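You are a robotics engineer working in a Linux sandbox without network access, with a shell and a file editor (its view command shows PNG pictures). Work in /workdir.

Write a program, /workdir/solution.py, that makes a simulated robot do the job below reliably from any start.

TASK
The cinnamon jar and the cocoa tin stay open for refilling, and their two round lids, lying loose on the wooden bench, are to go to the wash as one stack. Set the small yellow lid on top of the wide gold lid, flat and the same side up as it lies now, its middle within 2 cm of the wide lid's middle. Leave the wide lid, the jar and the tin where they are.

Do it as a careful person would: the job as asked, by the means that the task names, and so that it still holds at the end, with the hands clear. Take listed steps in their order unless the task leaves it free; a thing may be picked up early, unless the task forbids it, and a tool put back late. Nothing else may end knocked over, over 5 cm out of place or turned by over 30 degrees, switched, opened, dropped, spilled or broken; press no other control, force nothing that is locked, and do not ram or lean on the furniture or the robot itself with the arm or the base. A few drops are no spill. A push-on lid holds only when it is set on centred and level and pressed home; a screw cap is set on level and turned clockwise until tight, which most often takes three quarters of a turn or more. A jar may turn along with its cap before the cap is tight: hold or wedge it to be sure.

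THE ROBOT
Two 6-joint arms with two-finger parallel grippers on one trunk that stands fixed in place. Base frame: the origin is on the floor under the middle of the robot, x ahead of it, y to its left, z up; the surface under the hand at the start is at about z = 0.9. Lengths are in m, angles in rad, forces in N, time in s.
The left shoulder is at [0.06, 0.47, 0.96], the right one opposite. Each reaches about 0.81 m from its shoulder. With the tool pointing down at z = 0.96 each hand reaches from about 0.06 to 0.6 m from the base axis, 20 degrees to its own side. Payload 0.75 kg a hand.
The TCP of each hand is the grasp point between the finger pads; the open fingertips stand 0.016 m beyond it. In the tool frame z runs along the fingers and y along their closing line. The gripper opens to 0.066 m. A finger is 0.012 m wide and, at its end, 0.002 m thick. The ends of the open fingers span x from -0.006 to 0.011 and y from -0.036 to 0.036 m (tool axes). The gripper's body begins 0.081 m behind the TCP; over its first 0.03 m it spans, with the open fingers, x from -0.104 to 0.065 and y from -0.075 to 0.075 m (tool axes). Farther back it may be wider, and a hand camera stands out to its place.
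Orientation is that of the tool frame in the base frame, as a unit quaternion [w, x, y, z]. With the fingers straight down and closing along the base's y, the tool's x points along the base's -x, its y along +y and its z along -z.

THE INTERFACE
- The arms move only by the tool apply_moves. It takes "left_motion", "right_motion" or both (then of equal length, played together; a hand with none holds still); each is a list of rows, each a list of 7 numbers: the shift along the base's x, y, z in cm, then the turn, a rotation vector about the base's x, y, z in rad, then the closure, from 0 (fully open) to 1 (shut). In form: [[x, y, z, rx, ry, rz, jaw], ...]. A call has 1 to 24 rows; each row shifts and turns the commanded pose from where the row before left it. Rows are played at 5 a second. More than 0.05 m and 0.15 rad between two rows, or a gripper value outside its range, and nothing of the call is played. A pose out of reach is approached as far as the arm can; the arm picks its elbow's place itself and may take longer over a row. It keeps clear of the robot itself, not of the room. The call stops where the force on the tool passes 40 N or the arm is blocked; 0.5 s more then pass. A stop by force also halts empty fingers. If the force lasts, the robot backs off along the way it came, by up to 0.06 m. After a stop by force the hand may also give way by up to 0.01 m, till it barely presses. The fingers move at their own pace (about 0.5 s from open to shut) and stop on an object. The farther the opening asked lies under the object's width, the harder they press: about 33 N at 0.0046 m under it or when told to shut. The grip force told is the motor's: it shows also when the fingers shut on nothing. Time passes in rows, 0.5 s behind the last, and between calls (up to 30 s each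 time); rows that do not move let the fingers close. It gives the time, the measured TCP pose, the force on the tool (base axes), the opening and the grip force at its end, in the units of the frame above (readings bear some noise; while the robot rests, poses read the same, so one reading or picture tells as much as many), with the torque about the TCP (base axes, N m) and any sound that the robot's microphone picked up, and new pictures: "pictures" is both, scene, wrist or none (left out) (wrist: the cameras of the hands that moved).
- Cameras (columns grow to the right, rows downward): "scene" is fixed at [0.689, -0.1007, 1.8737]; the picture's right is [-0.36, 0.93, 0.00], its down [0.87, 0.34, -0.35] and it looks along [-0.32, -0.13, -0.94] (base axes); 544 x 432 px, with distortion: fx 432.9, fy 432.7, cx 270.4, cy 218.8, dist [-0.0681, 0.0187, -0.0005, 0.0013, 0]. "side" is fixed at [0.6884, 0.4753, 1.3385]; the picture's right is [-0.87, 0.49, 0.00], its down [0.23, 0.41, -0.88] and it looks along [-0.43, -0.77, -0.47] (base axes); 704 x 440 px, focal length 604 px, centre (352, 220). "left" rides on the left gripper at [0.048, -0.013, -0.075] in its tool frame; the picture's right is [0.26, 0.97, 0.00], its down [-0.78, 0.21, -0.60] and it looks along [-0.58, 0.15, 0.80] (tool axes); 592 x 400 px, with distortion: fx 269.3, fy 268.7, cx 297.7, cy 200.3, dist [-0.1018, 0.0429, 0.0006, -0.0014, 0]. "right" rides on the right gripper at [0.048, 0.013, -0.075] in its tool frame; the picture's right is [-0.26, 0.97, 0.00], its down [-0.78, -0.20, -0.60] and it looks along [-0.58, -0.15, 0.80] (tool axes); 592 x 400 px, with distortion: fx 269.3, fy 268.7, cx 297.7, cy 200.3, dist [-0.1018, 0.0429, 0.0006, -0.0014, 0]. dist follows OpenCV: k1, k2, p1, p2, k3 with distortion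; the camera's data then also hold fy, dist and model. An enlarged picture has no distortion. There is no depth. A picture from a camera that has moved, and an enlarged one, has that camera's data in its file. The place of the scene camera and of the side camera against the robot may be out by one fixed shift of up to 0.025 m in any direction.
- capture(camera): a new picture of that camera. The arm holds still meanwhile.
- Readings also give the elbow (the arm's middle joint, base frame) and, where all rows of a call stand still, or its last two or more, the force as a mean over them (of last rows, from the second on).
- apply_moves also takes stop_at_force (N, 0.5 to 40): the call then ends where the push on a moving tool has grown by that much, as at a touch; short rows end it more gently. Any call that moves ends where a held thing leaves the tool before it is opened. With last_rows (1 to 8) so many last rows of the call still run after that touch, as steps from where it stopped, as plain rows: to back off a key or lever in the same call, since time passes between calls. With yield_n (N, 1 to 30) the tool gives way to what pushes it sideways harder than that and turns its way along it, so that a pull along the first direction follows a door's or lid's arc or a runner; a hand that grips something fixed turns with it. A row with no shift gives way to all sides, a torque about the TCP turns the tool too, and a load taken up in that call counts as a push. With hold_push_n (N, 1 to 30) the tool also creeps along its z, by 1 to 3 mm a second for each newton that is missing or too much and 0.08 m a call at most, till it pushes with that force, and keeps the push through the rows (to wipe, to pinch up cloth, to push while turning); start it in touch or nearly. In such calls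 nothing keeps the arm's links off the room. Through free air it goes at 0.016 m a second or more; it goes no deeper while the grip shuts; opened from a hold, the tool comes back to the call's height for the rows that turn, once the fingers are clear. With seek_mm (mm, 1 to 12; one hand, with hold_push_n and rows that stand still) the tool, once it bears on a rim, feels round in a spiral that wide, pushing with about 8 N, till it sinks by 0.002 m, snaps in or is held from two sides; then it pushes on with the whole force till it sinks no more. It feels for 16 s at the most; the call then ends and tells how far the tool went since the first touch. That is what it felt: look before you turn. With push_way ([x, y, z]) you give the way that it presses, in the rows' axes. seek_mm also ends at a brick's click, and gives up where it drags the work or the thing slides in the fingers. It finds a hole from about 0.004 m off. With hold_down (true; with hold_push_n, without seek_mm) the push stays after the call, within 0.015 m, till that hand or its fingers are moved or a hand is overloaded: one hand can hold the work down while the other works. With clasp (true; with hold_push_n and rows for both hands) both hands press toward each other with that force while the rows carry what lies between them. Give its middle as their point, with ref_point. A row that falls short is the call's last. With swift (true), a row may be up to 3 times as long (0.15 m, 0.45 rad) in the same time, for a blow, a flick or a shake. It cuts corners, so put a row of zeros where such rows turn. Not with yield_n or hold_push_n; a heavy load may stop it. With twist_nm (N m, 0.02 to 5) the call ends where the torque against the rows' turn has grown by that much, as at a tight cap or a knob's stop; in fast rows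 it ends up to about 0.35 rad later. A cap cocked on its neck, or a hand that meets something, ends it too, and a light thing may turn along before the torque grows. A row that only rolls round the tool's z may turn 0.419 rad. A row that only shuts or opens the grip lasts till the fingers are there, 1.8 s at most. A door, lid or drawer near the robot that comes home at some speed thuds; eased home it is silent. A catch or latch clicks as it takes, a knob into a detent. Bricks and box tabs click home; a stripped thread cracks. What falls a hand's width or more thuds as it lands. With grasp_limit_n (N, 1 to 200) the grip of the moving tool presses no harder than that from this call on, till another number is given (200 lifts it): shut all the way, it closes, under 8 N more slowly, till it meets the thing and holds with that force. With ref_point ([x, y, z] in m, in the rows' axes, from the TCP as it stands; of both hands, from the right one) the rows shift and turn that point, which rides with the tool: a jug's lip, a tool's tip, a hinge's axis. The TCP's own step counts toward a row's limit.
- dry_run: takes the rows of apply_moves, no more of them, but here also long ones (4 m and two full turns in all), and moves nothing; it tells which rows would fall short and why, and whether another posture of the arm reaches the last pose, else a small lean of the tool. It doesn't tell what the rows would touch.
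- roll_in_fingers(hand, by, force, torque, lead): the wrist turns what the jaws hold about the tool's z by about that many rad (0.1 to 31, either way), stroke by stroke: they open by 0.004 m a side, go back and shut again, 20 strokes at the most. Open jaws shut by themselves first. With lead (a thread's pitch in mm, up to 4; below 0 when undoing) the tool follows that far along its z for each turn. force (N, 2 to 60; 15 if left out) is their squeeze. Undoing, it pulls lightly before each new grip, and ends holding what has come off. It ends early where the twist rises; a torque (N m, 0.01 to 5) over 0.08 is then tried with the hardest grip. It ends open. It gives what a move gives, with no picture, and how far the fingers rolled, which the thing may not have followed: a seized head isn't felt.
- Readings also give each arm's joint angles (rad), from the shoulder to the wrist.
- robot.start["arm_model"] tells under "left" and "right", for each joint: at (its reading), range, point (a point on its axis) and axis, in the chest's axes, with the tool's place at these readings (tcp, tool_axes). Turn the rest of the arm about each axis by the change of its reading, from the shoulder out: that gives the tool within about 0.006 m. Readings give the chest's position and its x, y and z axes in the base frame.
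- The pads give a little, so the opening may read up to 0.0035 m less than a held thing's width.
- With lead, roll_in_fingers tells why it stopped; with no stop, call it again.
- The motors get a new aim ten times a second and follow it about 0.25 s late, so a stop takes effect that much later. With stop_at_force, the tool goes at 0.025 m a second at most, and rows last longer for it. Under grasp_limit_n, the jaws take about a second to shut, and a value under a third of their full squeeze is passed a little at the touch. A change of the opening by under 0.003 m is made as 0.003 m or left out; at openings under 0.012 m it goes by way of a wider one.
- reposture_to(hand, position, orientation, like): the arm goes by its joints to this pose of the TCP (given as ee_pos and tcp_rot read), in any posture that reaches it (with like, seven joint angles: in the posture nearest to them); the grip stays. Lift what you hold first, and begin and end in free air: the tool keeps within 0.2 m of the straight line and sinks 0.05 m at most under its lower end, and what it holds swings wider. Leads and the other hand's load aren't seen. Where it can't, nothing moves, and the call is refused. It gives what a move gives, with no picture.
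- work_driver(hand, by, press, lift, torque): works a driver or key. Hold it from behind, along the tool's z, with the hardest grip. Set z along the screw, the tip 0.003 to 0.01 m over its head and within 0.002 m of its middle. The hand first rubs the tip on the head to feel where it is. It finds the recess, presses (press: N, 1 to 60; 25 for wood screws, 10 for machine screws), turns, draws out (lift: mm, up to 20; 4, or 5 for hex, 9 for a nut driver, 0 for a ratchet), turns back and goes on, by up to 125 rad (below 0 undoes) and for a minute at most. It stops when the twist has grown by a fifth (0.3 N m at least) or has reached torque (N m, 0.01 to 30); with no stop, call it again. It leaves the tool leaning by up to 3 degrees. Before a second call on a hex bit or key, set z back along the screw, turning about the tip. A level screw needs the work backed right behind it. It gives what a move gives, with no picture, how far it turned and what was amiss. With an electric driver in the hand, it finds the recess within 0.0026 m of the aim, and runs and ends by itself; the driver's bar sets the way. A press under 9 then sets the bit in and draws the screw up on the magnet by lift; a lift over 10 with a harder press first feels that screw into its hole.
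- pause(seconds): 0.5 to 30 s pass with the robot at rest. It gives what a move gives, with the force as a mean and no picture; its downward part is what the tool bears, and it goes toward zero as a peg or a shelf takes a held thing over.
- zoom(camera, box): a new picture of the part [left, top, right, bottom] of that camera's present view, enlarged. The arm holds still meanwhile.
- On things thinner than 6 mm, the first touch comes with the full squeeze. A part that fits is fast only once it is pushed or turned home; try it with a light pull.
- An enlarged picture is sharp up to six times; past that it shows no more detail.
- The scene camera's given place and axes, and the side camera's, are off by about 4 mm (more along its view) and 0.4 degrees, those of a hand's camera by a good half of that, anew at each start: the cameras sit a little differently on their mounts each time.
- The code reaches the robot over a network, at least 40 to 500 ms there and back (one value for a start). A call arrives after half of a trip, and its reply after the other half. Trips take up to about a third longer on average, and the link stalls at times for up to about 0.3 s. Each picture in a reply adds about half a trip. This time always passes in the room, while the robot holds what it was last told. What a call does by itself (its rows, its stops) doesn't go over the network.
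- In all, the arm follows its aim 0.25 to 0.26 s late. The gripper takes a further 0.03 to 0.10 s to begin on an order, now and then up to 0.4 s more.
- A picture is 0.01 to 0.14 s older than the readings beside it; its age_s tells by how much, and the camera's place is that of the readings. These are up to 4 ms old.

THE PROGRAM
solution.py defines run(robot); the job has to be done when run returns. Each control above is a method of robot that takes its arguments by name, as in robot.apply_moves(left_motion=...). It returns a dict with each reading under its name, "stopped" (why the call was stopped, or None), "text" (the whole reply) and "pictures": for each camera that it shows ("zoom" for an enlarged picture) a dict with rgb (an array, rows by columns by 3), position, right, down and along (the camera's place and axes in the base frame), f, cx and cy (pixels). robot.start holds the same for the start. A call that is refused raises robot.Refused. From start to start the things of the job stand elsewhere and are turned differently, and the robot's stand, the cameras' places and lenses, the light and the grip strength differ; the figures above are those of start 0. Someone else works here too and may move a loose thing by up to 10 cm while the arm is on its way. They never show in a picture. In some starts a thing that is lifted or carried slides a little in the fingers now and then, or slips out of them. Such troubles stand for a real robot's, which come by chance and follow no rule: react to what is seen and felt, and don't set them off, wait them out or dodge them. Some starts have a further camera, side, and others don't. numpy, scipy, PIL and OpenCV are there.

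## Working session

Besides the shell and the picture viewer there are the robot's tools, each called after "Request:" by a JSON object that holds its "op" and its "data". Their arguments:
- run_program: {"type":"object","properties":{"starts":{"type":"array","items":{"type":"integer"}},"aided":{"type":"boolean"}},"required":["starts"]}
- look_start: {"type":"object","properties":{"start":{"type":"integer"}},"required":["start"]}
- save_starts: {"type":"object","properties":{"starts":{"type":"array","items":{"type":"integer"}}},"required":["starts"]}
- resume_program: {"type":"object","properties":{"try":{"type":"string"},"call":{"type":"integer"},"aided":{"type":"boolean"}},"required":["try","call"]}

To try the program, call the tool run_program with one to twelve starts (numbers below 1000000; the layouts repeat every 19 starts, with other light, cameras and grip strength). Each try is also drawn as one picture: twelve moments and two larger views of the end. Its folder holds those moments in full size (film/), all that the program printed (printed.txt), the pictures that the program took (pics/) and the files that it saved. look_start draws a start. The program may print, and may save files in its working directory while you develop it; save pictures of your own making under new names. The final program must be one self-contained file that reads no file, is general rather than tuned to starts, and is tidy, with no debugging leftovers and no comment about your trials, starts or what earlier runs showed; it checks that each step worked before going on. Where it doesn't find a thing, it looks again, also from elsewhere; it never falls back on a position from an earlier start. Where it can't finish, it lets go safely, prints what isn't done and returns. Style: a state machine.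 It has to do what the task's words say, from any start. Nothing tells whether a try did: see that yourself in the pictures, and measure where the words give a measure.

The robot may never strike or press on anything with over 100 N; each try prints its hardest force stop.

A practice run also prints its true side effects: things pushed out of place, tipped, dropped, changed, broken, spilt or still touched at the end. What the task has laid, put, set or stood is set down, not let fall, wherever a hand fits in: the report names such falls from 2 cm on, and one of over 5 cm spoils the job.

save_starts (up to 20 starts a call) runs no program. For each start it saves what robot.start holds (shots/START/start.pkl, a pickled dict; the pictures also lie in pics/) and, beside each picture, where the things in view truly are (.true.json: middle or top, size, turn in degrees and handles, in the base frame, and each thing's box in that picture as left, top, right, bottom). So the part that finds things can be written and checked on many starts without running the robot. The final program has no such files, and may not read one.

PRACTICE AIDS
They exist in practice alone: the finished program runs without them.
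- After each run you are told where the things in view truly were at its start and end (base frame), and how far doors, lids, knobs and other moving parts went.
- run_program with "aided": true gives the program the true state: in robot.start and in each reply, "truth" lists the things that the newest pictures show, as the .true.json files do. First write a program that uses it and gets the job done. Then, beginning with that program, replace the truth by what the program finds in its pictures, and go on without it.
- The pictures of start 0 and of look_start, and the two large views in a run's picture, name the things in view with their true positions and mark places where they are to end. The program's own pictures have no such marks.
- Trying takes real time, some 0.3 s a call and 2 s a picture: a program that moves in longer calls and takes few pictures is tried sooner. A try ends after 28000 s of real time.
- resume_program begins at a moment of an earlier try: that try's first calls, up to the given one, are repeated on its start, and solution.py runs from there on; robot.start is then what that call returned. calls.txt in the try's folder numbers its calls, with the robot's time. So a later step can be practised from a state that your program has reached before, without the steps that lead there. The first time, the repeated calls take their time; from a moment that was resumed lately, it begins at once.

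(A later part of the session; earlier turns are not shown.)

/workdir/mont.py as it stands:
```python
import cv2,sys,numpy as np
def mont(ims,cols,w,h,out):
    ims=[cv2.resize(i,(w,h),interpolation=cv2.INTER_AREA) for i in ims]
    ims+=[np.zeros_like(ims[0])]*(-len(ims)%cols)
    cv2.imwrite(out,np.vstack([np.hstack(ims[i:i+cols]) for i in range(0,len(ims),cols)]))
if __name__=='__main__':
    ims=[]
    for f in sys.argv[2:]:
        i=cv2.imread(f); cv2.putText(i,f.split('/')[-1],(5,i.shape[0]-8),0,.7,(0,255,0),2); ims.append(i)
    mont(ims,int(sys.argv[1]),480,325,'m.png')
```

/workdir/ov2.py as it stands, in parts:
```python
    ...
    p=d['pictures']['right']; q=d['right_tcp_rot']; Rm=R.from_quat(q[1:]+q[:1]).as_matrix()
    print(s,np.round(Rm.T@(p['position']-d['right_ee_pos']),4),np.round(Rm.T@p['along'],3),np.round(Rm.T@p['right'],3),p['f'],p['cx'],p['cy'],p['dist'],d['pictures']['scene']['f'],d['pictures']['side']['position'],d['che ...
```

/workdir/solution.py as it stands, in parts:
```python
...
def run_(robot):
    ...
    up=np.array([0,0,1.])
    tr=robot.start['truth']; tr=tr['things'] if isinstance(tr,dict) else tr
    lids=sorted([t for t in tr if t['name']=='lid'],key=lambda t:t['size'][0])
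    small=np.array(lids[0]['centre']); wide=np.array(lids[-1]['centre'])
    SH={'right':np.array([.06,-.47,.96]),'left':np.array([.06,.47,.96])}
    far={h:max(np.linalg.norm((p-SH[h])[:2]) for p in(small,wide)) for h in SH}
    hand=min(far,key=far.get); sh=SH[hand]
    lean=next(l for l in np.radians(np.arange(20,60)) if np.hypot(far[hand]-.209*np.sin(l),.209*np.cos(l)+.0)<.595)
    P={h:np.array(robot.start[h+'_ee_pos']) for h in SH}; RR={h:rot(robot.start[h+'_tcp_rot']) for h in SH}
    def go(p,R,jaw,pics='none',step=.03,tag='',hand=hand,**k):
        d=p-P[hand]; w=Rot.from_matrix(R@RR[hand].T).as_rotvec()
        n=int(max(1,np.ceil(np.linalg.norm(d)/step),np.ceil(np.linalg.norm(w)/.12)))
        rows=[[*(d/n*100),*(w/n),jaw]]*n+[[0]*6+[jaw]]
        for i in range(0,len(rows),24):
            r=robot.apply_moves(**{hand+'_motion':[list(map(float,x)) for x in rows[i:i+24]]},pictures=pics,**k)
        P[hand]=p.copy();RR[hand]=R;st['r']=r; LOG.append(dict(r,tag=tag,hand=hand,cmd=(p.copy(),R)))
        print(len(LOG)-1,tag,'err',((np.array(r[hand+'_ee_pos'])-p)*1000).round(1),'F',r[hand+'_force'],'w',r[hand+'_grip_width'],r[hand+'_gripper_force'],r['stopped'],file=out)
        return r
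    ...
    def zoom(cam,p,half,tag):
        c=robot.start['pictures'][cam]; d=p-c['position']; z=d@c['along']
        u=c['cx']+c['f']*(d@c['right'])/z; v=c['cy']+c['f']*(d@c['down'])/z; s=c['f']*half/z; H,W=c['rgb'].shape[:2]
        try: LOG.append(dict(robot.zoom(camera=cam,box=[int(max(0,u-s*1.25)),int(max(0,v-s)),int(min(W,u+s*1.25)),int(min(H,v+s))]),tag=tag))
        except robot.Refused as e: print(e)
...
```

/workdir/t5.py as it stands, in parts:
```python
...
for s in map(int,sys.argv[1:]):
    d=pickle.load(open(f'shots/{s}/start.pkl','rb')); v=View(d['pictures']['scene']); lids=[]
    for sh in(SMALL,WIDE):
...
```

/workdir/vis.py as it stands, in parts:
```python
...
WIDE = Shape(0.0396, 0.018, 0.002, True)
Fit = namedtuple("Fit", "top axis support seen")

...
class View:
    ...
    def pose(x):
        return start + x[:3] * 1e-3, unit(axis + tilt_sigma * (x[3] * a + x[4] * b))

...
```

View /workdir/m.png

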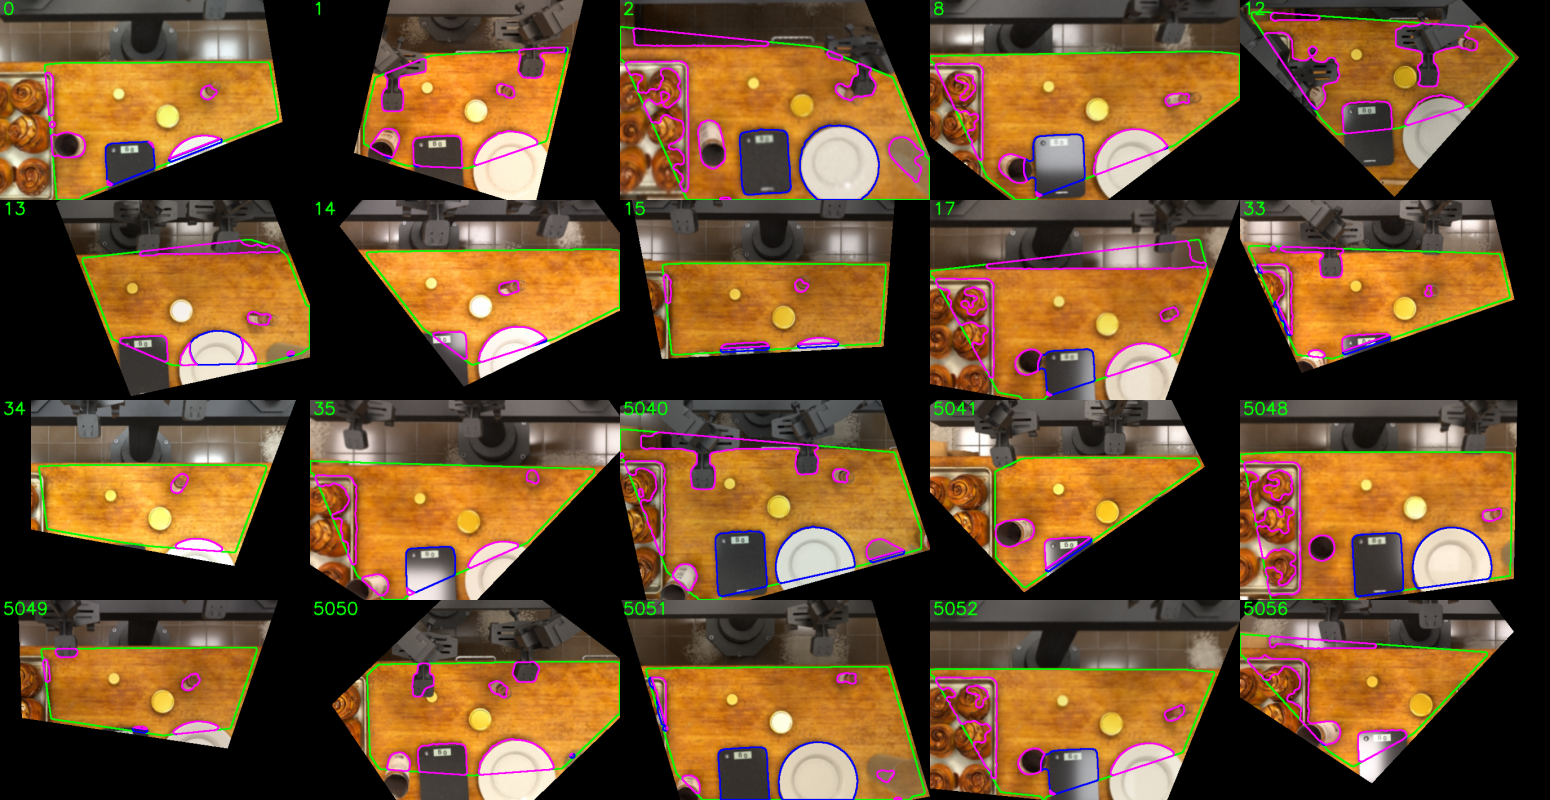

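```bash
cd /workdir; cat > main.py <<'E'
"""Set the small yellow lid flat on the middle of the wide gold lid.

A fixed camera gives a coarse map of the bench. The lids lie too far out for a
vertical tool, so the hand leans outward, with the same lean at pick and place
to keep the lid level. The last centimetres are steered by the hand's camera,
which measures the lids against the fingers. Every round ends in a new survey,
which either confirms the stack or starts the next round.
"""
from collections import namedtuple
from enum import Enum, auto

import cv2
import numpy as np
from scipy.ndimage import distance_transform_edt, map_coordinates
from scipy.optimize import least_squares
from scipy.spatial.transform import Rotation

Shape = namedtuple("Shape", "radius height fillet mirrors")
Lid = namedtuple("Lid", "top axis")
Visit = namedtuple("Visit", "cost top facing")
Plan = namedtuple("Plan", "cost arm lean pick place")

UP = np.array([0.0, 0.0, 1.0])
LEVEL = np.array([1.0, 1.0, 0.0])
BENCH_Z = 0.9
CELL = 0.002
MAP_X = np.arange(0.15, 0.86, CELL)
MAP_Y = np.arange(-0.55, 0.55, CELL)
MAP = np.dstack([*np.meshgrid(MAP_X, MAP_Y, indexing="ij"), np.full((len(MAP_X), len(MAP_Y)), BENCH_Z)])

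SMALL = Shape(radius=0.0191, height=0.0187, fillet=0.0012, mirrors=False)
WIDE = Shape(radius=0.0396, height=0.018, fillet=0.002, mirrors=True)

OPEN, SHUT = 0.0, 1.0
GRIP_N = 20
GRIP_POINT = np.array([-0.001, 0.0, 0.0055])  # middle of the held lid's top, in the tool frame
LEANS = np.radians(np.arange(25, 53, 3))
SWIVELS = np.radians([0, 15, -15, 30, -30, 45, -45, 60, -60, 80, -80])
STANDOFF = 0.10
CARRY_HEIGHT = 0.036
TRAVEL_Z = 1.11
SHOULDER_SLACK = 0.026  # rad of command that friction swallows when the shoulder reverses
CENTRED = 0.015
MAX_ROUNDS = 10


# ---------------------------------------------------------------- geometry

def unit(vector):
    return vector / np.linalg.norm(vector, axis=-1, keepdims=True)


def flat_length(vector):
    return np.linalg.norm(vector[..., :2], axis=-1)


def turn(rotvec):
    return Rotation.from_rotvec(rotvec).as_matrix()


def turn_between(start, end):
    return Rotation.from_matrix(end @ start.T).as_rotvec()


def tool_facing(heading, lean):
    """Tool axes with a level closing line and the fingers leaning from straight down toward heading."""
    return turn(heading * UP) @ turn([0.0, -lean, 0.0]) @ np.diag([-1.0, 1.0, -1.0])


def underside(lid):
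    """The middle of the small lid's bottom, and the height of its lowest point."""
    middle = lid.top - SMALL.height * lid.axis
    return middle, middle[2] - SMALL.radius * flat_length(lid.axis)


# ---------------------------------------------------------------- pictures

def sample(image, pixels, outside=np.nan):
    return map_coordinates(image, [pixels[..., 1], pixels[..., 0]], order=1, cval=outside)


def morph(mask, how, radius):
    size = 2 * int(radius / CELL) + 1
    disc = cv2.getStructuringElement(cv2.MORPH_ELLIPSE, (size, size))
    return cv2.morphologyEx(mask.astype(np.uint8), how, disc) > 0


def ring_mean(cells, inner, outer):
    span = np.arange(-int(outer / CELL), int(outer / CELL) + 1) * CELL
    distance = np.hypot(*np.meshgrid(span, span))
    ring = ((distance >= inner) & (distance <= outer)).astype(np.float32)
    return cv2.filter2D(cells.astype(np.float32), -1, ring / ring.sum(), borderType=cv2.BORDER_CONSTANT)


class View:
    """A picture freed of lens distortion, with its camera and its colour features."""

    def __init__(self, picture):
        self.origin = np.array(picture["position"], float)
        self.axes = np.array([picture[name] for name in ("right", "down", "along")], float)
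        self.focal = np.array([picture["f"], picture.get("fy", picture["f"])], float)
        self.centre = np.array([picture["cx"], picture["cy"]], float)
        rgb = np.asarray(picture["rgb"], np.float32)
        if picture.get("dist") is not None:
            lens = np.diag([*self.focal, 1.0])
            lens[:2, 2] = self.centre
            rgb = cv2.undistort(rgb, lens, np.array(picture["dist"], float))
        self.rgb = cv2.GaussianBlur(rgb, (0, 0), 0.8)
        red, green, blue = cv2.split(self.rgb)
        self.hue = np.clip((green - blue) / (np.maximum(red - blue, 0) + 5), 0, 1.1)  # 0 red, 1 yellow
        self.greenness = np.clip(green / (red + 1), 0, 1.1)
        self.paleness = blue / (red + 1)
        colourful = (self.paleness < 0.55) & (red - blue > 40)
        self.dark = ~colourful & (red < 110)
        orange = colourful & (red - blue > 70) & (self.hue > 0.33) & (self.hue < 0.75)
        wood_hue = np.median(self.hue[orange]) if orange.any() else 0.5
        self.wood = colourful & (red > 70) & (np.abs(self.hue - wood_hue) < 0.2)
        self.yellow = np.clip((self.hue - wood_hue - 0.08) / 0.08, 0, 1) * (green - blue > 35) * (green < 1.08 * red)
        self.glare = np.minimum(red, green) > 235

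    def project(self, points):
        local = (points - self.origin) @ self.axes.T
        return self.centre + self.focal * local[..., :2] / np.maximum(local[..., 2:], 1e-3)

    def from_above(self, image, height):
        """The image laid on the map's cells, at that height over the bench."""
        return sample(image.astype(np.float32), self.project(MAP + height * UP), 0.0)

    def covered_by(self, solids):
        """The pixels behind convex solids, each given by its points."""
        mask = np.zeros(self.hue.shape, np.uint8)
        for points in solids:
            cv2.fillConvexPoly(mask, cv2.convexHull(self.project(points).astype(np.int32)), 1)
        return mask > 0


def lid_candidates(view, shape, beside=None):
    """Top middles of yellow or glaring discs of a lid's size on the wood, likeliest first."""
    radius = shape.radius
    yellow, glare, wood = (view.from_above(m, shape.height) for m in (view.yellow, view.glare, view.wood))
    bright = np.maximum(yellow, glare)
    around = bright if beside is None else bright * (flat_length(MAP - beside) > WIDE.radius + 0.004)
    score = (0.8 * ring_mean(bright, 0, radius) + 0.2 * ring_mean(yellow, 0, radius)
             - ring_mean(around + 0.4 * (1 - np.maximum(wood, bright)), radius + 0.004, radius + 0.014))
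    if beside is not None:
        score[flat_length(MAP - beside) < WIDE.radius] = 0
    for _ in range(3):
        best = np.unravel_index(score.argmax(), score.shape)
        if score[best] < 0.45:
            return
        yield MAP[best] + shape.height * UP
        score[flat_length(MAP - MAP[best]) < 2 * radius] = 0


def outline(view, shape, lid):
    """Points on a lid's visible edges, their outward normals in the picture, and which ring its top."""
    sight = view.origin - lid.top
    near = unit(sight - (sight @ lid.axis) * lid.axis)
    across = np.cross(lid.axis, near)
    flank = np.arccos(min(1.0, shape.radius / (sight @ near)))

    def wall(angles, depths):
        outward = np.outer(np.cos(angles), near) + np.outer(np.sin(angles), across)
        core = lid.top + (shape.radius - shape.fillet) * outward - np.outer(depths, lid.axis)
        rays = view.origin - core
        return core, outward, np.arctan2(rays @ lid.axis, np.sum(rays * outward, 1))

    # On the rounded edge, slope says where the top's colour ends as seen from the camera.
    core, outward, rise = wall(np.linspace(0, 2 * np.pi, 60, endpoint=False), shape.fillet)
    slope = np.maximum(rise - np.pi / 2, np.minimum(rise / 2, np.pi / 2 - rise) if shape.mirrors else 0.35)
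    parts = [(core, outward, slope, np.cross(lid.axis, outward))]
    if not shape.mirrors and flank > 0.5:
        core, outward, rise = wall(np.linspace(-flank, flank, 24), shape.height - shape.fillet)
        parts.append((core, outward, rise - np.pi / 2, np.cross(lid.axis, outward)))
        for side in (-1, 1):
            core, outward, _ = wall(np.full(6, side * flank), np.linspace(0.25, 0.8, 6) * shape.height)
            parts.append((core, outward, np.zeros(6), np.tile(side * lid.axis, (6, 1))))
    core, outward, slope, tangent = (np.concatenate(part) for part in zip(*parts))
    points = core + shape.fillet * (outward * np.cos(slope)[:, None] + np.outer(np.sin(slope), lid.axis))
    along = unit(view.project(points + 1e-4 * tangent) - view.project(points))
    return points, along[:, ::-1] * [-1, 1], np.arange(len(points)) < len(parts[0][0])


def fit_lid(view, shape, guess, search, hidden=False, tilt_doubt=0.06):
    """The lid whose outline matches the picture, within search of the guess; None if there is none."""
    unseen = cv2.dilate((view.dark | hidden).astype(np.uint8), np.ones((3, 3), np.uint8))
    hue = np.where(unseen, np.nan, np.maximum(view.hue, view.glare * np.float32(0.9)))

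    def contrast(pixels, normals, on_top, gap):
        inner, outer = pixels - gap * normals, pixels + gap * normals
        return (np.where(on_top, 0.5, 1.5) * (sample(hue, inner) - sample(hue, outer))
                + 0.7 * on_top * (sample(view.greenness, inner) - sample(view.greenness, outer)))

    ray = unit(guess.top - view.origin)
    if ray @ view.axes[2] < 0.3:
        return None
    sideways = unit(np.cross(ray, view.axes[1]))
    ray_axes = np.array([sideways, np.cross(ray, sideways), ray])
    pixel = np.linalg.norm(guess.top - view.origin) / view.focal[0]
    start = guess.top
    for extent in (search, min(search, 0.006)):
        points, normals, on_top = outline(view, shape, Lid(start, guess.axis))
        step = max(1.5 * pixel, extent / 16)
        span = np.arange(-int(extent / step), int(extent / step) + 1) * step
        depths = np.linspace(-1, 1, 9) * min(2 * extent, 0.035)
        shifts = np.stack(np.meshgrid(span, span, depths), -1).reshape(-1, 3) @ ray_axes
        strength = contrast(view.project(points + shifts[:, None]), normals, on_top, 1 + step / pixel)
        start = start + shifts[np.nansum(np.clip(strength, -0.1, 0.1), 1).argmax()]

    tilt_axes = unit(np.cross(guess.axis, np.eye(3)[:2]))

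    def lid_at(x):
        return Lid(start + 1e-3 * x[:3], unit(guess.axis + tilt_doubt * x[3:] @ tilt_axes))

    def misfit(x):
        trial = lid_at(x)
        moved = trial.top + (points - lid.top) @ turn(np.cross(lid.axis, trial.axis)).T
        return np.sum((view.project(moved) - edges) * normals, 1)

    solution = np.zeros(5)
    for width in (7.0, 4.0, 3.0):
        lid = lid_at(solution)
        points, normals, on_top = outline(view, shape, lid)
        offsets = np.arange(-width, width + 0.01, 0.25)
        probes = view.project(points) + offsets[:, None, None] * normals
        strength = np.mean([contrast(probes + aside * normals[:, ::-1] * [1, -1], normals, on_top, 1.5)
                            for aside in (-1.5, 0.0, 1.5)], 0)
        seen = np.isfinite(strength).all(0)
        strength = np.nan_to_num(strength)
        best = strength.argmax(0)
        edges = probes[best, np.arange(len(best))]
        weight = np.clip(strength.max(0) / 0.08, 0, 1) * seen * (np.abs(offsets[best]) < width)
        solution = least_squares(lambda x: np.concatenate([weight * misfit(x), x[:3] / 50, x[3:]]),
                                 solution, loss="cauchy").x
    matched = (weight > 0.5) & (np.abs(misfit(solution)) < 1.8)
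    if seen.mean() < 0.35 or matched.sum() < 0.55 * seen.sum():
        return None
    return lid_at(solution)


def at_height(view, point, z):
    """Where the camera's ray through the point meets the height z."""
    ray = point - view.origin
    return view.origin + ray * (z - view.origin[2]) / ray[2]


def find_on_top(view, wide_top):
    """The small lid's top middle if a close view shows it lying flat on the wide lid, else None."""
    middle = wide_top + SMALL.height * UP
    points, normals, _ = outline(view, SMALL, Lid(middle, UP))
    span = np.arange(-WIDE.radius, WIDE.radius, 0.0007)
    shifts = np.stack(np.meshgrid(span, span, [0.0]), -1).reshape(-1, 3)
    shifts = shifts[flat_length(shifts) < WIDE.radius]
    pixels = view.project(points + shifts[:, None])
    gap = max(1.5, 0.0007 * view.focal[0] / np.linalg.norm(middle - view.origin))
    channels = cv2.split(cv2.GaussianBlur(view.rgb, (0, 0), 0.7))

    def change(way):
        return sum(np.abs(sample(c, pixels + gap * way, 0.0) - sample(c, pixels - gap * way, 0.0)) for c in channels)

    score = np.clip((change(normals) - 2 * change(normals[:, ::-1] * [1, -1])) / 20, 0, 1).mean(1)
    return middle + shifts[score.argmax()] if score.max() > 0.5 else None


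class BenchMap:
    """Where the bench is bare wood, and where low or tall things stand on it."""

    def __init__(self, view, small_top, wide_top):
        self.lids = {shape: flat_length(MAP - top) < shape.radius
                     for shape, top in ((SMALL, small_top), (WIDE, wide_top))}
        seen = view.from_above(view.rgb[..., 0], WIDE.height) > 0
        near_lids = morph(self.lids[SMALL] | self.lids[WIDE], cv2.MORPH_DILATE, 0.014)
        taken = ~self.bare(view) & ~near_lids
        taken = morph(morph(taken, cv2.MORPH_CLOSE, 0.01), cv2.MORPH_OPEN, 0.008)
        # Broad patches are flat things such as a plate, or the floor if they reach the robot.
        broad = morph(morph(taken, cv2.MORPH_OPEN, 0.065), cv2.MORPH_DILATE, 0.024) & taken
        labels = cv2.connectedComponents((broad & seen).astype(np.uint8))[1]
        nearest = np.flatnonzero(seen.any(1))[0]
        floor = np.isin(labels, labels[nearest:nearest + 5]) & (labels > 0)
        self.tall = morph(taken & ~broad & seen, cv2.MORPH_OPEN, 0.008)
        self.room = self.distances(taken)
        self.to_tall = self.distances(self.tall)
        self.to_low = self.distances(broad & seen & ~floor)

    @staticmethod
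    def bare(view):
        wood, yellow, paleness, red = (view.from_above(m, WIDE.height)
                                       for m in (view.wood, view.yellow, view.paleness, view.rgb[..., 0]))
        plain = morph(wood > 0.5, cv2.MORPH_OPEN, 0.02).astype(np.float32)

        def against_wood(cells):
            return cells - cv2.GaussianBlur(cells * plain, (0, 0), 20) / (cv2.GaussianBlur(plain, (0, 0), 20) + 1e-6)

        return ((wood > 0.5) & (yellow < 0.99) & (np.abs(against_wood(paleness)) < 0.16)
                & (against_wood(np.log(red + 20)) > -0.4))

    @staticmethod
    def distances(mask):
        if not mask.any():
            return np.ones(mask.shape)
        return CELL * (distance_transform_edt(~mask) - distance_transform_edt(mask))

    @staticmethod
    def read(cells, points):
        where = (points[..., :2] - MAP[0, 0, :2]) / CELL
        return map_coordinates(cells, [where[..., 0], where[..., 1]], order=1, mode="nearest")

    def risk(self, points):
        """A cost that grows as the points come close to things on the bench."""
        height = points[:, 2] - BENCH_Z
        tall = np.maximum(self.read(self.to_tall, points), 2 * (height - 0.115)).min()
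        low = np.maximum(self.read(self.to_low, points), 2 * (height - 0.022)).min()
        return 12 * max(0.0, 1 - tall / 0.045) ** 2 + 3 * max(0.0, 1 - low / 0.02) ** 2

    def outdated(self, view):
        """Whether bare wood now shows where a lid or a tall thing was mapped."""
        was_taken = self.lids[SMALL] | self.lids[WIDE] | self.tall
        return morph(was_taken & self.bare(view), cv2.MORPH_OPEN, 0.012).any()


# ---------------------------------------------------------------- arms

def box(xs, ys, zs):
    return np.stack(np.meshgrid(xs, ys, zs), -1).reshape(-1, 3)


FINGERTIPS = box([-0.003, 0.008], [-0.036, -0.02, 0.02, 0.036], [0.016, 0.0])
HAND = np.vstack([
    FINGERTIPS,
    box([-0.015, 0.018], [-0.055, 0.055], [-0.03, -0.06]),
    box([-0.03, 0.0, 0.03], np.linspace(-0.075, 0.075, 5), [-0.081, -0.111]),
    box([-0.104, -0.07, 0.065], [-0.03, 0.0, 0.03], [-0.075, -0.111]),
    box([-0.035, 0.035], [-0.035, 0.0, 0.035], [-0.15, -0.19, -0.22]),
])


class Arm:
    """One arm: its readings, its reach, and straight moves counted from the measured pose."""

    def __init__(self, robot, side):
        self.robot, self.side, self.reply = robot, side, robot.start
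        model = robot.start["arm_model"][side]
        joints = np.array([*(model["point"][i] for i in (1, 3, 5)), model["tcp"]])
        self.upper, self.fore, self.hand = np.linalg.norm(np.diff(joints, axis=0), axis=1)
        self.shoulder = joints[0] @ np.array(robot.start["chest axes"]) + robot.start["chest position"]
        self.jaw = OPEN
        self.rising = True
        self.parked = False

    @property
    def position(self):
        return np.array(self.reply[self.side + "_ee_pos"], float)

    @property
    def facing(self):
        return Rotation.from_quat(np.roll(self.reply[self.side + "_tcp_rot"], -1)).as_matrix()

    @property
    def opening(self):
        return self.reply[self.side + "_grip_width"]

    @property
    def holding(self):
        return self.jaw == SHUT and 0.012 < self.opening < 0.05

    def heading_to(self, point):
        return np.arctan2(point[1] - self.shoulder[1], point[0] - self.shoulder[0])

    def wrist(self, position, facing):
        """The wrist's place, from the shoulder."""
        return position - self.hand * facing[:, 2] - self.shoulder

    def spare_reach(self, position, facing):
        return self.upper + self.fore - np.linalg.norm(self.wrist(position, facing))

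    def upper_arm(self, position, facing):
        """The upper arm's angle over the horizontal, and the elbow's place from the shoulder."""
        wrist = self.wrist(position, facing)
        span = np.linalg.norm(wrist)
        bend = np.clip((self.upper ** 2 + span ** 2 - self.fore ** 2) / (2 * self.upper * span), -1, 1)
        angle = np.arcsin(wrist[2] / span) + np.arccos(bend)
        return angle, self.upper * (np.cos(angle) * unit(wrist * LEVEL) + np.sin(angle) * UP)

    def fingers(self):
        """The two fingers as convex solids in the base frame."""
        half = self.opening / 2 - 0.002
        finger = np.vstack([box([-0.005, 0.01], [half, half + 0.006], [0.018]),
                            box([-0.015, 0.028], [half, half + 0.03], [-0.04])])
        return [self.position + (finger * [1, side, 1]) @ self.facing.T for side in (-1, 1)]

    def play(self, steps):
        """Play (shift, turn) steps and let the arm settle; False if the robot stopped them."""
        rows = [[*map(float, 100 * shift), *map(float, rotvec), self.jaw] for shift, rotvec in steps]
        rows.append([0.0] * 6 + [self.jaw])
        for first in range(0, len(rows), 24):
            motion = {self.side + "_motion": rows[first:first + 24]}
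            self.reply = self.robot.apply_moves(**motion, grasp_limit_n=GRIP_N)
            if self.reply["stopped"]:
                print(f"The {self.side} arm stopped: {self.reply['stopped']}")
                return False
        return True

    def move(self, position, facing, pace=0.01):
        """Go straight to a pose at pace metres a row, taking up the slack where the shoulder reverses."""
        self.parked = False
        here, now = self.position, self.facing
        shift, rotvec = position - here, turn_between(now, facing)
        count = int(np.ceil(max(np.linalg.norm(shift) / pace, np.linalg.norm(rotvec) / 0.1, 1)))
        steps = []
        for _ in range(count):
            before = self.upper_arm(here, now)[0]
            here, now = here + shift / count, turn(rotvec / count) @ now
            swing = self.upper_arm(here, now)[0] - before
            if abs(swing) > 0.003 and (swing > 0) != self.rising:
                self.rising = swing > 0
                slack = np.sign(swing) * SHOULDER_SLACK * unit(np.cross(self.wrist(here, now), UP))
                steps.append((np.cross(slack, here - self.shoulder), slack))
            steps.append((shift / count, rotvec / count))
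        return self.play(steps)

    def set_jaw(self, jaw):
        self.jaw = jaw
        return self.play([(np.zeros(3), np.zeros(3))] * 3)

    def overhead(self, position, facing):
        """The place at travel height over a position, drawn in as far as the reach asks."""
        place = position + max(0.0, TRAVEL_Z - position[2]) * UP
        while self.spare_reach(place, facing) < 0.03:
            place = place - 0.005 * unit(self.wrist(place, facing) * LEVEL)
        return place

    def travel(self, position, facing):
        """Go to a pose, over the things on the bench unless it is close by."""
        route = [(position, facing)]
        if flat_length(position - self.position) > 0.06 or np.linalg.norm(turn_between(self.facing, facing)) > 0.4:
            route = [(self.overhead(self.position, self.facing), self.facing),
                     (self.overhead(position, facing), facing)] + route
        return all(self.move(*pose, pace=0.03) for pose in route) and np.linalg.norm(position - self.position) < 0.04

    def park(self):
        """Stand high in front of the shoulder, clear of the bench and of the cameras' view."""
        place = self.shoulder + [0.21, -0.05 * np.sign(self.shoulder[1]), 0.18]
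        for _ in range(2):
            self.parked = self.parked or self.travel(place, tool_facing(self.heading_to(place), 0.0))


# ---------------------------------------------------------------- planning

def best_visit(arm, lean, top, bench, offset, avoid=None):
    """The cheapest way for the arm to hold the small lid with its top at this map point, or None.

    offset leads from the map to the arm's readings; avoid is the wide lid's top if it is in the way.
    """
    visits = []
    for swivel in SWIVELS:
        facing = tool_facing(arm.heading_to(top + offset) + swivel, lean)
        tool = top - facing @ GRIP_POINT
        spare = arm.spare_reach(tool + offset + 0.02 * UP, facing)
        forearm = unit(arm.wrist(tool + offset, facing) - arm.upper_arm(tool + offset, facing)[1])
        wrist_bend = np.arcsin(forearm[2]) - np.arcsin(facing[2, 2])
        if spare < 0.009 or wrist_bend < 0.1:
            continue
        cost = (1.5 * swivel ** 2 + 2 * max(0.0, lean - 0.6) + 3 * max(0.0, 1 - spare / 0.032) ** 2
                + 2 * max(0.0, 1 - wrist_bend / 0.25))
        cost += bench.risk(np.vstack([tool - back * facing[:, 2] + HAND @ facing.T
                                      for back in np.linspace(0, STANDOFF, 4)]))
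        if avoid is not None:
            gap = flat_length(tool + FINGERTIPS @ facing.T - avoid).min() - WIDE.radius
            cost += 4 * max(0.0, 1 - gap / 0.014) ** 2
        visits.append(Visit(cost, top, facing))
    return cheapest(visits)


def cheapest(options):
    return min((option for option in options if option), key=lambda option: option.cost, default=None)


def carry_risk(bench, pick, place):
    rotvec = turn_between(pick.facing, place.facing)
    height = (BENCH_Z + CARRY_HEIGHT + SMALL.height) * UP
    return bench.risk(np.vstack([(pick.top + part * (place.top - pick.top)) * LEVEL + height
                                 + HAND @ (turn(part * rotvec) @ pick.facing).T for part in np.linspace(0, 1, 10)]))


def best_transfer(arm, picks, goal, bench, offset):
    """The cheapest single carry to the goal; picks holds the arm's way to the lid for each lean."""
    plans = []
    for lean, pick in zip(LEANS, picks):
        place = pick and best_visit(arm, lean, goal, bench, offset)
        if place:
            plans.append(Plan(pick.cost + place.cost + carry_risk(bench, pick, place), arm, lean, pick, place))
    return cheapest(plans)


def choose_plan(arms, small_top, wide_top, bench, offset):
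    """A carry onto the wide lid or, where that is out of reach or tight, to a bare spot on the way."""
    def picks_at(arm, top):
        avoid = wide_top if flat_length(top - wide_top) > WIDE.radius else None
        return [best_visit(arm, lean, top, bench, offset, avoid) for lean in LEANS]

    def first_leg(goal):
        plans = [best_transfer(arm, picks[arm], goal, bench, offset) for arm in arms]
        return cheapest(plan._replace(cost=plan.cost + 0.7 * plan.arm.parked) for plan in plans if plan)

    picks = {arm: picks_at(arm, small_top) for arm in arms}
    stack_top = wide_top + SMALL.height * UP
    options = [first_leg(stack_top)]
    if options[0] and options[0].cost < 5:
        return options[0]
    spots = (MAP + SMALL.height * UP)[::20, ::20][bench.room[::20, ::20] > 0.06]
    spots = spots[(flat_length(spots - wide_top) > 0.1) & (flat_length(spots - small_top) > 0.04)]
    for spot in spots[np.argsort(flat_length(spots - wide_top) + flat_length(spots - small_top))[:12]]:
        first = first_leg(spot)
        second = first and cheapest(best_transfer(arm, picks_at(arm, spot), stack_top, bench, offset) for arm in arms)
        if second:
            options.append(first._replace(cost=first.cost + second.cost + 2))
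    return cheapest(options)


# ---------------------------------------------------------------- the job

class State(Enum):
    SURVEY = auto()
    PLAN = auto()
    REACH = auto()
    ALIGN = auto()
    GRIP = auto()
    LIFT = auto()
    CARRY = auto()
    REDIRECT = auto()
    LOWER = auto()
    RELEASE = auto()
    WITHDRAW = auto()
    DONE = auto()
    FAILED = auto()


class Job:
    """The state machine: each state is a method that does one step, checks it and names the next."""

    def __init__(self, robot):
        self.robot = robot
        self.arms = [Arm(robot, "left"), Arm(robot, "right")]
        self.arm = self.arms[0]
        self.rounds = 0
        self.redirects = 0
        self.trouble = None
        self.bench = self.small_top = self.wide_top = self.route = None
        self.offset = np.zeros(3)  # from the map to the arm's readings
        self.sighted = False       # whether the hand's camera has measured that offset in this round
        self.target = None         # the small lid before the grip, then the face that it is to stand on
        self.held = None           # the small lid in the tool frame

    def run(self):
        state = State.SURVEY
        while state not in (State.DONE, State.FAILED):
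            state = getattr(self, state.name.lower())()
        return state

    def setback(self, trouble, then):
        self.trouble = trouble
        print(f"Setback: {trouble}.")
        return then

    # ---- looking

    def capture(self, camera):
        return View(self.robot.capture(camera=camera)["pictures"][camera])

    def close_up(self, camera, view, point):
        half = 0.075 * view.focal / np.linalg.norm(point - view.origin)
        size = view.hue.shape[::-1]
        corners = np.clip([view.project(point) - half, view.project(point) + half], 0, size)
        return View(self.robot.zoom(camera=camera, box=[int(c) for c in corners.ravel()])["pictures"]["zoom"])

    def find(self, camera, view, shape, beside=None):
        """A lid's top middle on the bench and the close-up that confirms it, or two Nones."""
        for top in lid_candidates(view, shape, beside):
            close = self.close_up(camera, view, top)
            lid = fit_lid(close, shape, Lid(top, UP), 0.012)
            if lid and np.linalg.norm(lid.top - top) < 0.2 * np.linalg.norm(top - view.origin):
                return at_height(close, lid.top, top[2]), close
        return None, None

    def viewpoints(self):
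        """Cameras to search with, one after the other; the hands go out to look if the fixed ones fail."""
        yield "scene"
        if "side" in self.robot.start["pictures"]:
            yield "side"
        for arm in self.arms:
            for heading, distance in ((0.8, 0.42), (1.05, 0.48), (0.75, 0.54), (0.5, 0.46)):
                heading *= -np.sign(arm.shoulder[1])
                place = arm.shoulder + [distance * np.cos(heading), distance * np.sin(heading), 0.16]
                if arm.travel(place, tool_facing(heading, 0.45)):
                    yield arm.side
            arm.park()
        yield "scene"

    def held_lid(self):
        return Lid(self.arm.position + self.arm.facing @ self.held.top, self.arm.facing @ self.held.axis)

    def note_held(self, lid):
        if lid:
            self.held = Lid((lid.top - self.arm.position) @ self.arm.facing, lid.axis @ self.arm.facing)

    def sight(self, view, shape, guess, search):
        """A lid as the hand's camera shows it past the fingers and their load, or None."""
        solids = self.arm.fingers()
        if shape is WIDE:
            solids.append(outline(view, SMALL, self.held_lid())[0])
        lid = fit_lid(view, shape, guess, search, view.covered_by(solids), 0.06 if shape is WIDE else 0.12)
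        return lid if lid and abs(lid.top[2] - guess.top[2]) < 0.025 else None

    @property
    def stacking(self):
        return flat_length(self.route.place.top - self.wide_top) < WIDE.radius

    # ---- states

    def survey(self):
        """With the hands clear, find both lids and tell whether they are stacked."""
        for arm in sorted(self.arms, key=lambda arm: arm is not self.arm):
            arm.park()
        small = wide = overview = None
        for camera in self.viewpoints():
            view = self.capture(camera)
            overview = overview or view
            wide_here, close = self.find(camera, view, WIDE)
            small_here = find_on_top(close, wide_here) if close else None
            if small_here is not None and flat_length(small_here - wide_here) < CENTRED:
                print(f"The lids are stacked, {1000 * flat_length(small_here - wide_here):.0f} mm off centre.")
                return State.DONE
            if small_here is None:
                small_here, _ = self.find(camera, view, SMALL, wide_here)
            small = small if small_here is None else small_here
            wide = wide if wide_here is None else wide_here
            if small is not None and wide is not None:
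                break
        else:
            return self.setback(f"no camera shows the {'wide' if wide is None else 'small'} lid", State.FAILED)
        self.rounds += 1
        if self.rounds > MAX_ROUNDS:
            return self.setback(f"{MAX_ROUNDS} rounds did not stack the lids", State.FAILED)
        self.small_top, self.wide_top, self.bench = small, wide, BenchMap(overview, small, wide)
        self.sighted, self.redirects = False, 0
        return State.PLAN

    def plan(self):
        self.route = choose_plan(self.arms, self.small_top, self.wide_top, self.bench, self.offset)
        if not self.route:
            return self.setback("a lid lies out of reach", State.FAILED)
        self.arm = self.route.arm
        for arm in self.arms:
            if arm is not self.arm:
                arm.park()
        return State.REACH

    def reach(self):
        """Stand off from the small lid and find it with the hand's camera."""
        facing = self.route.pick.facing
        guess = Lid(self.small_top + self.offset, UP)
        if not self.arm.travel(guess.top - facing @ GRIP_POINT - STANDOFF * facing[:, 2] + 0.015 * UP, facing):
            return self.setback("the hand did not get to the small lid", State.SURVEY)
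        if self.bench.outdated(self.capture("scene")):
            return self.setback("something on the bench has moved", State.SURVEY)
        self.target = self.sight(self.capture(self.arm.side), SMALL, guess, 0.045)
        if not self.target:
            return self.setback("the hand's camera does not show the small lid", State.SURVEY)
        self.offset = self.target.top - self.small_top
        if self.sighted:
            return State.ALIGN
        self.sighted = True
        return State.PLAN

    def align(self):
        """Close in along the fingers, looking after each step, till the lid lies between the pads."""
        facing = self.route.pick.facing
        ahead = np.cross(facing[:, 1], UP)
        facing = turn(-np.clip(facing[:, 1] @ self.target.axis, -0.1, 0.1) * ahead) @ facing
        stages = [0.055, 0.028, 0.011, 0.0]
        for tries in range(10):
            if not self.arm.move(self.target.top - facing @ GRIP_POINT - stages[0] * facing[:, 2], facing):
                return self.setback("the hand was stopped near the small lid", State.WITHDRAW)
            self.target = self.sight(self.capture(self.arm.side), SMALL, self.target, 0.012)
            if not self.target:
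                return self.setback("the small lid is no longer before the fingers", State.WITHDRAW)
            error = self.target.top - self.arm.position - self.arm.facing @ GRIP_POINT
            if len(stages) > 1:
                if abs(error @ facing[:, 1]) < 0.007:
                    stages.pop(0)
            elif max(abs(error @ ahead), abs(error[2]), abs(error @ facing[:, 1]) / 2) < 0.001 + 0.0005 * tries:
                return State.GRIP
        return self.setback("the fingers did not settle round the small lid", State.WITHDRAW)

    def grip(self):
        self.offset = self.target.top - self.small_top
        self.note_held(self.target)
        self.arm.set_jaw(SHUT)
        if abs(self.arm.opening - 2 * SMALL.radius) > 0.005:
            return self.setback("the fingers did not shut across the small lid", State.RELEASE)
        return State.LIFT

    def lift(self):
        facing = self.arm.facing
        goal = self.arm.position + (BENCH_Z + SMALL.height + CARRY_HEIGHT - self.small_top[2]) * UP
        for _ in range(3):
            self.arm.move(goal, facing)
            if not self.arm.holding:
                return self.setback("the small lid left the fingers as it was lifted", State.WITHDRAW)
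            if self.arm.position[2] > goal[2] - 0.005:
                break
        return State.CARRY

    def carry(self):
        """Bring the lid over its place, and find the wide lid under it."""
        place = self.route.place
        self.target = Lid(place.top + self.offset - SMALL.height * UP, UP)
        top = place.top * LEVEL + (BENCH_Z + SMALL.height + CARRY_HEIGHT) * UP + self.offset
        goal = top - place.facing @ self.held.top - 0.016 * unit(place.facing[:, 2] * LEVEL)
        arrived = self.arm.move(goal, place.facing, pace=0.02)
        if not self.arm.holding:
            return self.setback("the small lid left the fingers on the way", State.WITHDRAW)
        if not arrived:
            return self.setback("the hand was stopped on the way", State.REDIRECT)
        view = self.capture(self.arm.side)
        self.note_held(self.sight(view, SMALL, self.held_lid(), 0.008))
        if self.stacking:
            self.target = self.sight(view, WIDE, self.target, 0.03)
            if not self.target:
                return self.setback("the wide lid is not under the hand", State.REDIRECT)
        return State.LOWER

    def redirect(self):
        """Head for where the wide lid is now; failing that, put the small lid back for a new survey."""
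        self.redirects += 1
        if self.redirects > 3:
            self.target = Lid(self.held_lid().top * LEVEL + (BENCH_Z + self.offset[2]) * UP, UP)
            return State.LOWER
        wide, _ = self.find("scene", self.capture("scene"), WIDE) if self.redirects < 3 else (None, None)
        place = None
        if wide is not None:
            self.wide_top = wide
            place = best_visit(self.arm, self.route.lean, wide + SMALL.height * UP, self.bench, self.offset)
        if not place or place.cost + carry_risk(self.bench, self.route.place, place) > 4:
            place = self.route.pick
        self.route = self.route._replace(place=place)
        return State.CARRY

    def lower(self):
        """Go down in steps, looking after each, till the lid stands."""
        facing = self.arm.facing
        ahead = unit(facing[:, 2] * LEVEL)
        press = 0.002 if self.stacking else 0.005
        for _ in range(8):
            middle, lowest = underside(self.held_lid())
            aside, gap = (self.target.top - middle) * LEVEL, lowest - self.target.top[2]
            last = gap < 0.011 and flat_length(aside) < 0.012
            shift = aside - (gap + press) * UP if last else aside - 0.005 * ahead - (gap - 0.007) * UP
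            before = self.arm.position
            moved = self.arm.move(before + shift, facing, pace=0.005)
            if not self.arm.holding:
                return self.setback("the small lid left the fingers as it was lowered", State.WITHDRAW)
            if self.stacking:
                self.target = self.sight(self.capture(self.arm.side), WIDE, self.target, 0.012) or self.target
            borne = not moved or before[2] - self.arm.position[2] < -0.3 * shift[2]
            if last and (borne or underside(self.held_lid())[1] - self.target.top[2] < 0.0025 - press):
                break
        return State.RELEASE

    def release(self):
        for _ in range(3):
            self.arm.set_jaw(OPEN)
            if self.arm.opening > 2 * SMALL.radius + 0.015:
                return State.WITHDRAW
        return self.setback("the fingers do not open", State.FAILED)

    def withdraw(self):
        """Rise off the lids, then back away along the fingers."""
        facing = self.arm.facing
        self.arm.move(self.arm.position + 0.02 * UP - 0.015 * facing[:, 2], facing)
        self.arm.jaw = OPEN
        self.arm.move(self.arm.position - 0.07 * facing[:, 2], facing, pace=0.02)
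        return State.SURVEY


def run(robot):
    job = Job(robot)
    state = job.run()
    for arm in job.arms:
        arm.park()
    if state is State.FAILED:
        print(f"Not done: the small lid is not seen on the middle of the wide lid; {job.trouble}.")
E
cat > dev_tail.py <<'E'


# ======== dev recorder
import pickle as _pk, traceback as _tb, time as _tm
_LOG = []; _OUT = []
class _Rec:
    def __init__(s, r): s._r = r; s.start = r.start; s.Refused = r.Refused; _LOG.append(('start', {}, r.start))
    def __getattr__(s, n):
        def f(**k):
            r = getattr(s._r, n)(**k); _LOG.append((n, k, r))
            if n == 'apply_moves':
                h = 'left' if 'left_motion' in k else 'right'
                _OUT.append(f"  {len(_LOG)-1} {h} t{r['time_s']} p{r[h+'_ee_pos']} F{np.linalg.norm(r[h+'_force']):.0f} w{r[h+'_grip_width']} {r['stopped'] or ''} {r.get('sound') or ''}")
            return r
        return f
def _wrap(name):
    o = getattr(Job, name)
    def f(s):
        _OUT.append(name.upper()); t = _tm.process_time(); r = o(s)
        if name == 'survey' and s.small_top is not None: _OUT.append(f' small {s.small_top.round(3)} wide {s.wide_top.round(3)}')
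        if name in ('plan', 'redirect') and s.route:
            p = s.route; _OUT.append(f' {p.arm.side} lean {np.degrees(p.lean):.0f} cost {p.cost:.2f} ({p.pick.cost:.2f} {p.place.cost:.2f}) to {p.place.top.round(3)} off {s.offset.round(3)} cpu {_tm.process_time()-t:.1f}')
        if name in ('grip', 'carry', 'lower') and s.held:
            _OUT.append(f' held {(s.held.top*1000).round(1)} tilt {np.degrees(s.held_lid().axis[:2]).round(1)}' + (f' rel {((underside(s.held_lid())[0]-s.target.top)*1000).round(1)}' if s.target else ''))
        return r
    setattr(Job, name, f)
for _s in State:
    if hasattr(Job, _s.name.lower()): _wrap(_s.name.lower())
_mv = Arm.move
def _move(s, p, R, pace=0.01):
    r = _mv(s, p, R, pace); _OUT[-1] += f' err {((s.position-p)*1000).round(1)} spare {s.spare_reach(s.position, s.facing)*1000:.0f}'; return r
Arm.move = _move
_run = run
def run(robot):
    try: _run(_Rec(robot))
    finally:
        _pk.dump(_LOG, open('log.pkl', 'wb')); open('out.txt', 'w').write('\n'.join(_OUT) + '\n')
E
cat > build.py <<'E'
import sys
s=open('main.py').read()
def ins(before,line):
    global s
    assert s.count(before)==1,before
    s=s.replace(before,line+'\n'+before)
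ins("    if seen.mean() <", "    _OUT.append(f'   fit@{len(_LOG)-1} {\"W\" if shape.mirrors else \"S\"} seen {seen.mean():.2f} sup {matched.sum()/max(1,seen.sum()):.2f} top {lid_at(solution).top.round(4)} d {((lid_at(solution).top-guess.top)*1000).round(1)} ax {np.degrees(lid_at(solution).axis[:2]).round(1)}')")
ins("    return middle + shifts[", "    _OUT.append(f'   ontop@{len(_LOG)-1} {score.max():.2f} {(shifts[score.argmax()]*1000).round(1)}')")
s+=open('dev_tail.py').read()
for f in sys.argv[1:]: s+=open(f).read()
open('solution.py','w').write(s)
E
python3 build.py; cat > t6.py <<'E'
import solution as S, pickle, numpy as np
from solution import *
for s in (0,7,12,14):
    L=pickle.load(open(f'runs/003_start{s}/log.pkl','rb'))
    for i in(5,29,30):
        v=View(L[i]['pictures']['zoom']); top=next(lid_candidates(v,WIDE),None)
        if top is None: print(s,i,'no cand'); continue
        l=fit_lid(v,WIDE,Lid(top,UP),.012)
        if l: find_on_top(v,at_height(v,l.top,top[2]))
        print(s,i,*S._OUT); S._OUT.clear()
E
python3 t6.py
```

```text
0 5    fit@-1 W seen 1.00 sup 1.00 top [0.5628 0.0438 0.9062] d [ -1.2   1.8 -11.8] ax [ 2.3 -3.3]    ontop@-1 0.38 [22.7  0.3  0. ]
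0 29    fit@-1 W seen 1.00 sup 1.00 top [0.5606 0.0428 0.9041] d [ -1.4   2.8 -13.9] ax [ 0.4 -2.9]    ontop@-1 0.82 [ 5.9 -6.   0. ]
0 30    fit@-1 W seen 1.00 sup 0.78 top [0.5643 0.0372 0.9215] d [0.3 3.2 3.5] ax [-0.4 -0.3]    ontop@-1 0.85 [ 4.5 -4.6  0. ]
7 5    fit@-1 W seen 1.00 sup 1.00 top [0.587  0.0737 0.9122] d [-1.   3.7 -5.8] ax [0.4 1. ]    ontop@-1 0.37 [ 19.2 -11.6   0. ]
7 29    fit@-1 W seen 1.00 sup 0.87 top [0.5879 0.0758 0.9072] d [ -0.1   5.8 -10.8] ax [0.  0.8]    ontop@-1 0.89 [1.  1.7 0. ]
7 30 no cand
12 5    fit@-1 W seen 1.00 sup 1.00 top [0.4204 0.0347 0.9131] d [ 0.4  0.7 -4.9] ax [-1.5  1.4]    ontop@-1 0.34 [-21.4   6.6   0. ]
12 29    fit@-1 W seen 1.00 sup 0.98 top [0.4222 0.0349 0.9046] d [  4.2   0.9 -13.4] ax [-5.1 -0.9]    ontop@-1 0.84 [ 1.  -1.1  0. ]
12 30    fit@-1 W seen 1.00 sup 0.78 top [0.422  0.0382 0.9208] d [4.  0.2 2.8] ax [-0.4 -0.1]    ontop@-1 0.86 [ 3.1 -0.4  0. ]
14 5    fit@-1 W seen 1.00 sup 1.00 top [0.5272 0.0505 0.9118] d [-0.8  2.5 -6.2] ax [0.5 0.3]    ontop@-1 0.38 [-15.8 -19.3   0. ]
14 29    fit@-1 W seen 1.00 sup 0.93 top [0.5248 0.0503 0.9115] d [-1.2  2.3 -6.5] ax [ 1.4 -1.1]    ontop@-1 0.90 [ 1.7 -2.5  0. ]
14 30    fit@-1 W seen 1.00 sup 0.70 top [0.5341 0.048  0.9183] d [0.1 0.  0.3] ax [-0.7 -0.6]    ontop@-1 0.82 [4.5 0.3 0. ]
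```

```bash
cd /workdir; cat > t7.py <<'E'
import solution as S, pickle, numpy as np, sys, time, glob
from solution import *
from mont import mont
class Rb: pass
ims=[]
for s in map(int,sys.argv[1:]):
    d=pickle.load(open(f'shots/{s}/start.pkl','rb')); v=View(d['pictures']['scene']); r=Rb(); r.start=d
    w=next(lid_candidates(v,WIDE)); sm=next(lid_candidates(v,SMALL,w)); b=BenchMap(v,sm,w)
    arms=[Arm(r,'left'),Arm(r,'right')]; t=time.time(); p=choose_plan(arms,sm,w,b,np.zeros(3))
    sw=lambda x:np.degrees(np.arctan2(x.facing[1,2],x.facing[0,2])-p.arm.heading_to(x.top)).round()
    print(s,p.arm.side,np.degrees(p.lean).round(),f'{p.cost:.2f} {p.pick.cost:.2f} {p.place.cost:.2f}',sw(p.pick),sw(p.place),'relay' if p.place.top[2]<.93 else '',b.outdated(v),f'{time.time()-t:.1f}')
    im=np.dstack([v.from_above(v.rgb[...,k],.018) for k in(2,1,0)]).astype(np.uint8)
    for m,c in((b.to_low<0,(255,0,0)),(b.tall,(255,0,255))):
        cv2.drawContours(im,cv2.findContours(m.astype(np.uint8),cv2.RETR_LIST,cv2.CHAIN_APPROX_NONE)[0],-1,c,2)
    cv2.putText(im,str(s),(5,25),0,1,(0,255,0),2); ims.append(im)
mont(ims,5,280,180,'m.png')
E
python3 t7.py 0 2 7 8 13 14 15 17 33 34 35 5041 5042 5049 5052
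```

```text
0 right 46.0 1.89 0.99 0.89 0.0 -0.0  False 0.1
2 left 34.0 0.93 0.00 0.93 0.0 45.0  False 0.1
7 left 49.0 1.11 0.60 0.51 0.0 0.0  False 0.1
8 right 40.0 0.69 0.20 0.49 0.0 0.0  False 0.1
13 left 37.0 0.23 0.14 0.09 0.0 0.0  False 0.1
14 right 43.0 1.05 0.51 0.54 0.0 15.0  False 0.1
15 right 46.0 2.41 1.08 1.05 -0.0 15.0  False 0.1
17 left 52.0 1.23 0.62 0.62 0.0 -0.0  False 0.1
33 left 49.0 7.57 2.06 0.61 -15.0 15.0 relay False 0.6
34 right 43.0 1.98 0.34 1.41 0.0 15.0  False 0.1
35 right 43.0 1.45 0.30 1.15 0.0 0.0  False 0.1
5041 left 40.0 0.44 0.24 0.20 0.0 0.0  False 0.1Traceback (most recent call last):
  File "/workdir/t7.py", line 8, in <module>
    w=next(lid_candidates(v,WIDE)); sm=next(lid_candidates(v,SMALL,w)); b=BenchMap(v,sm,w)
StopIteration
```

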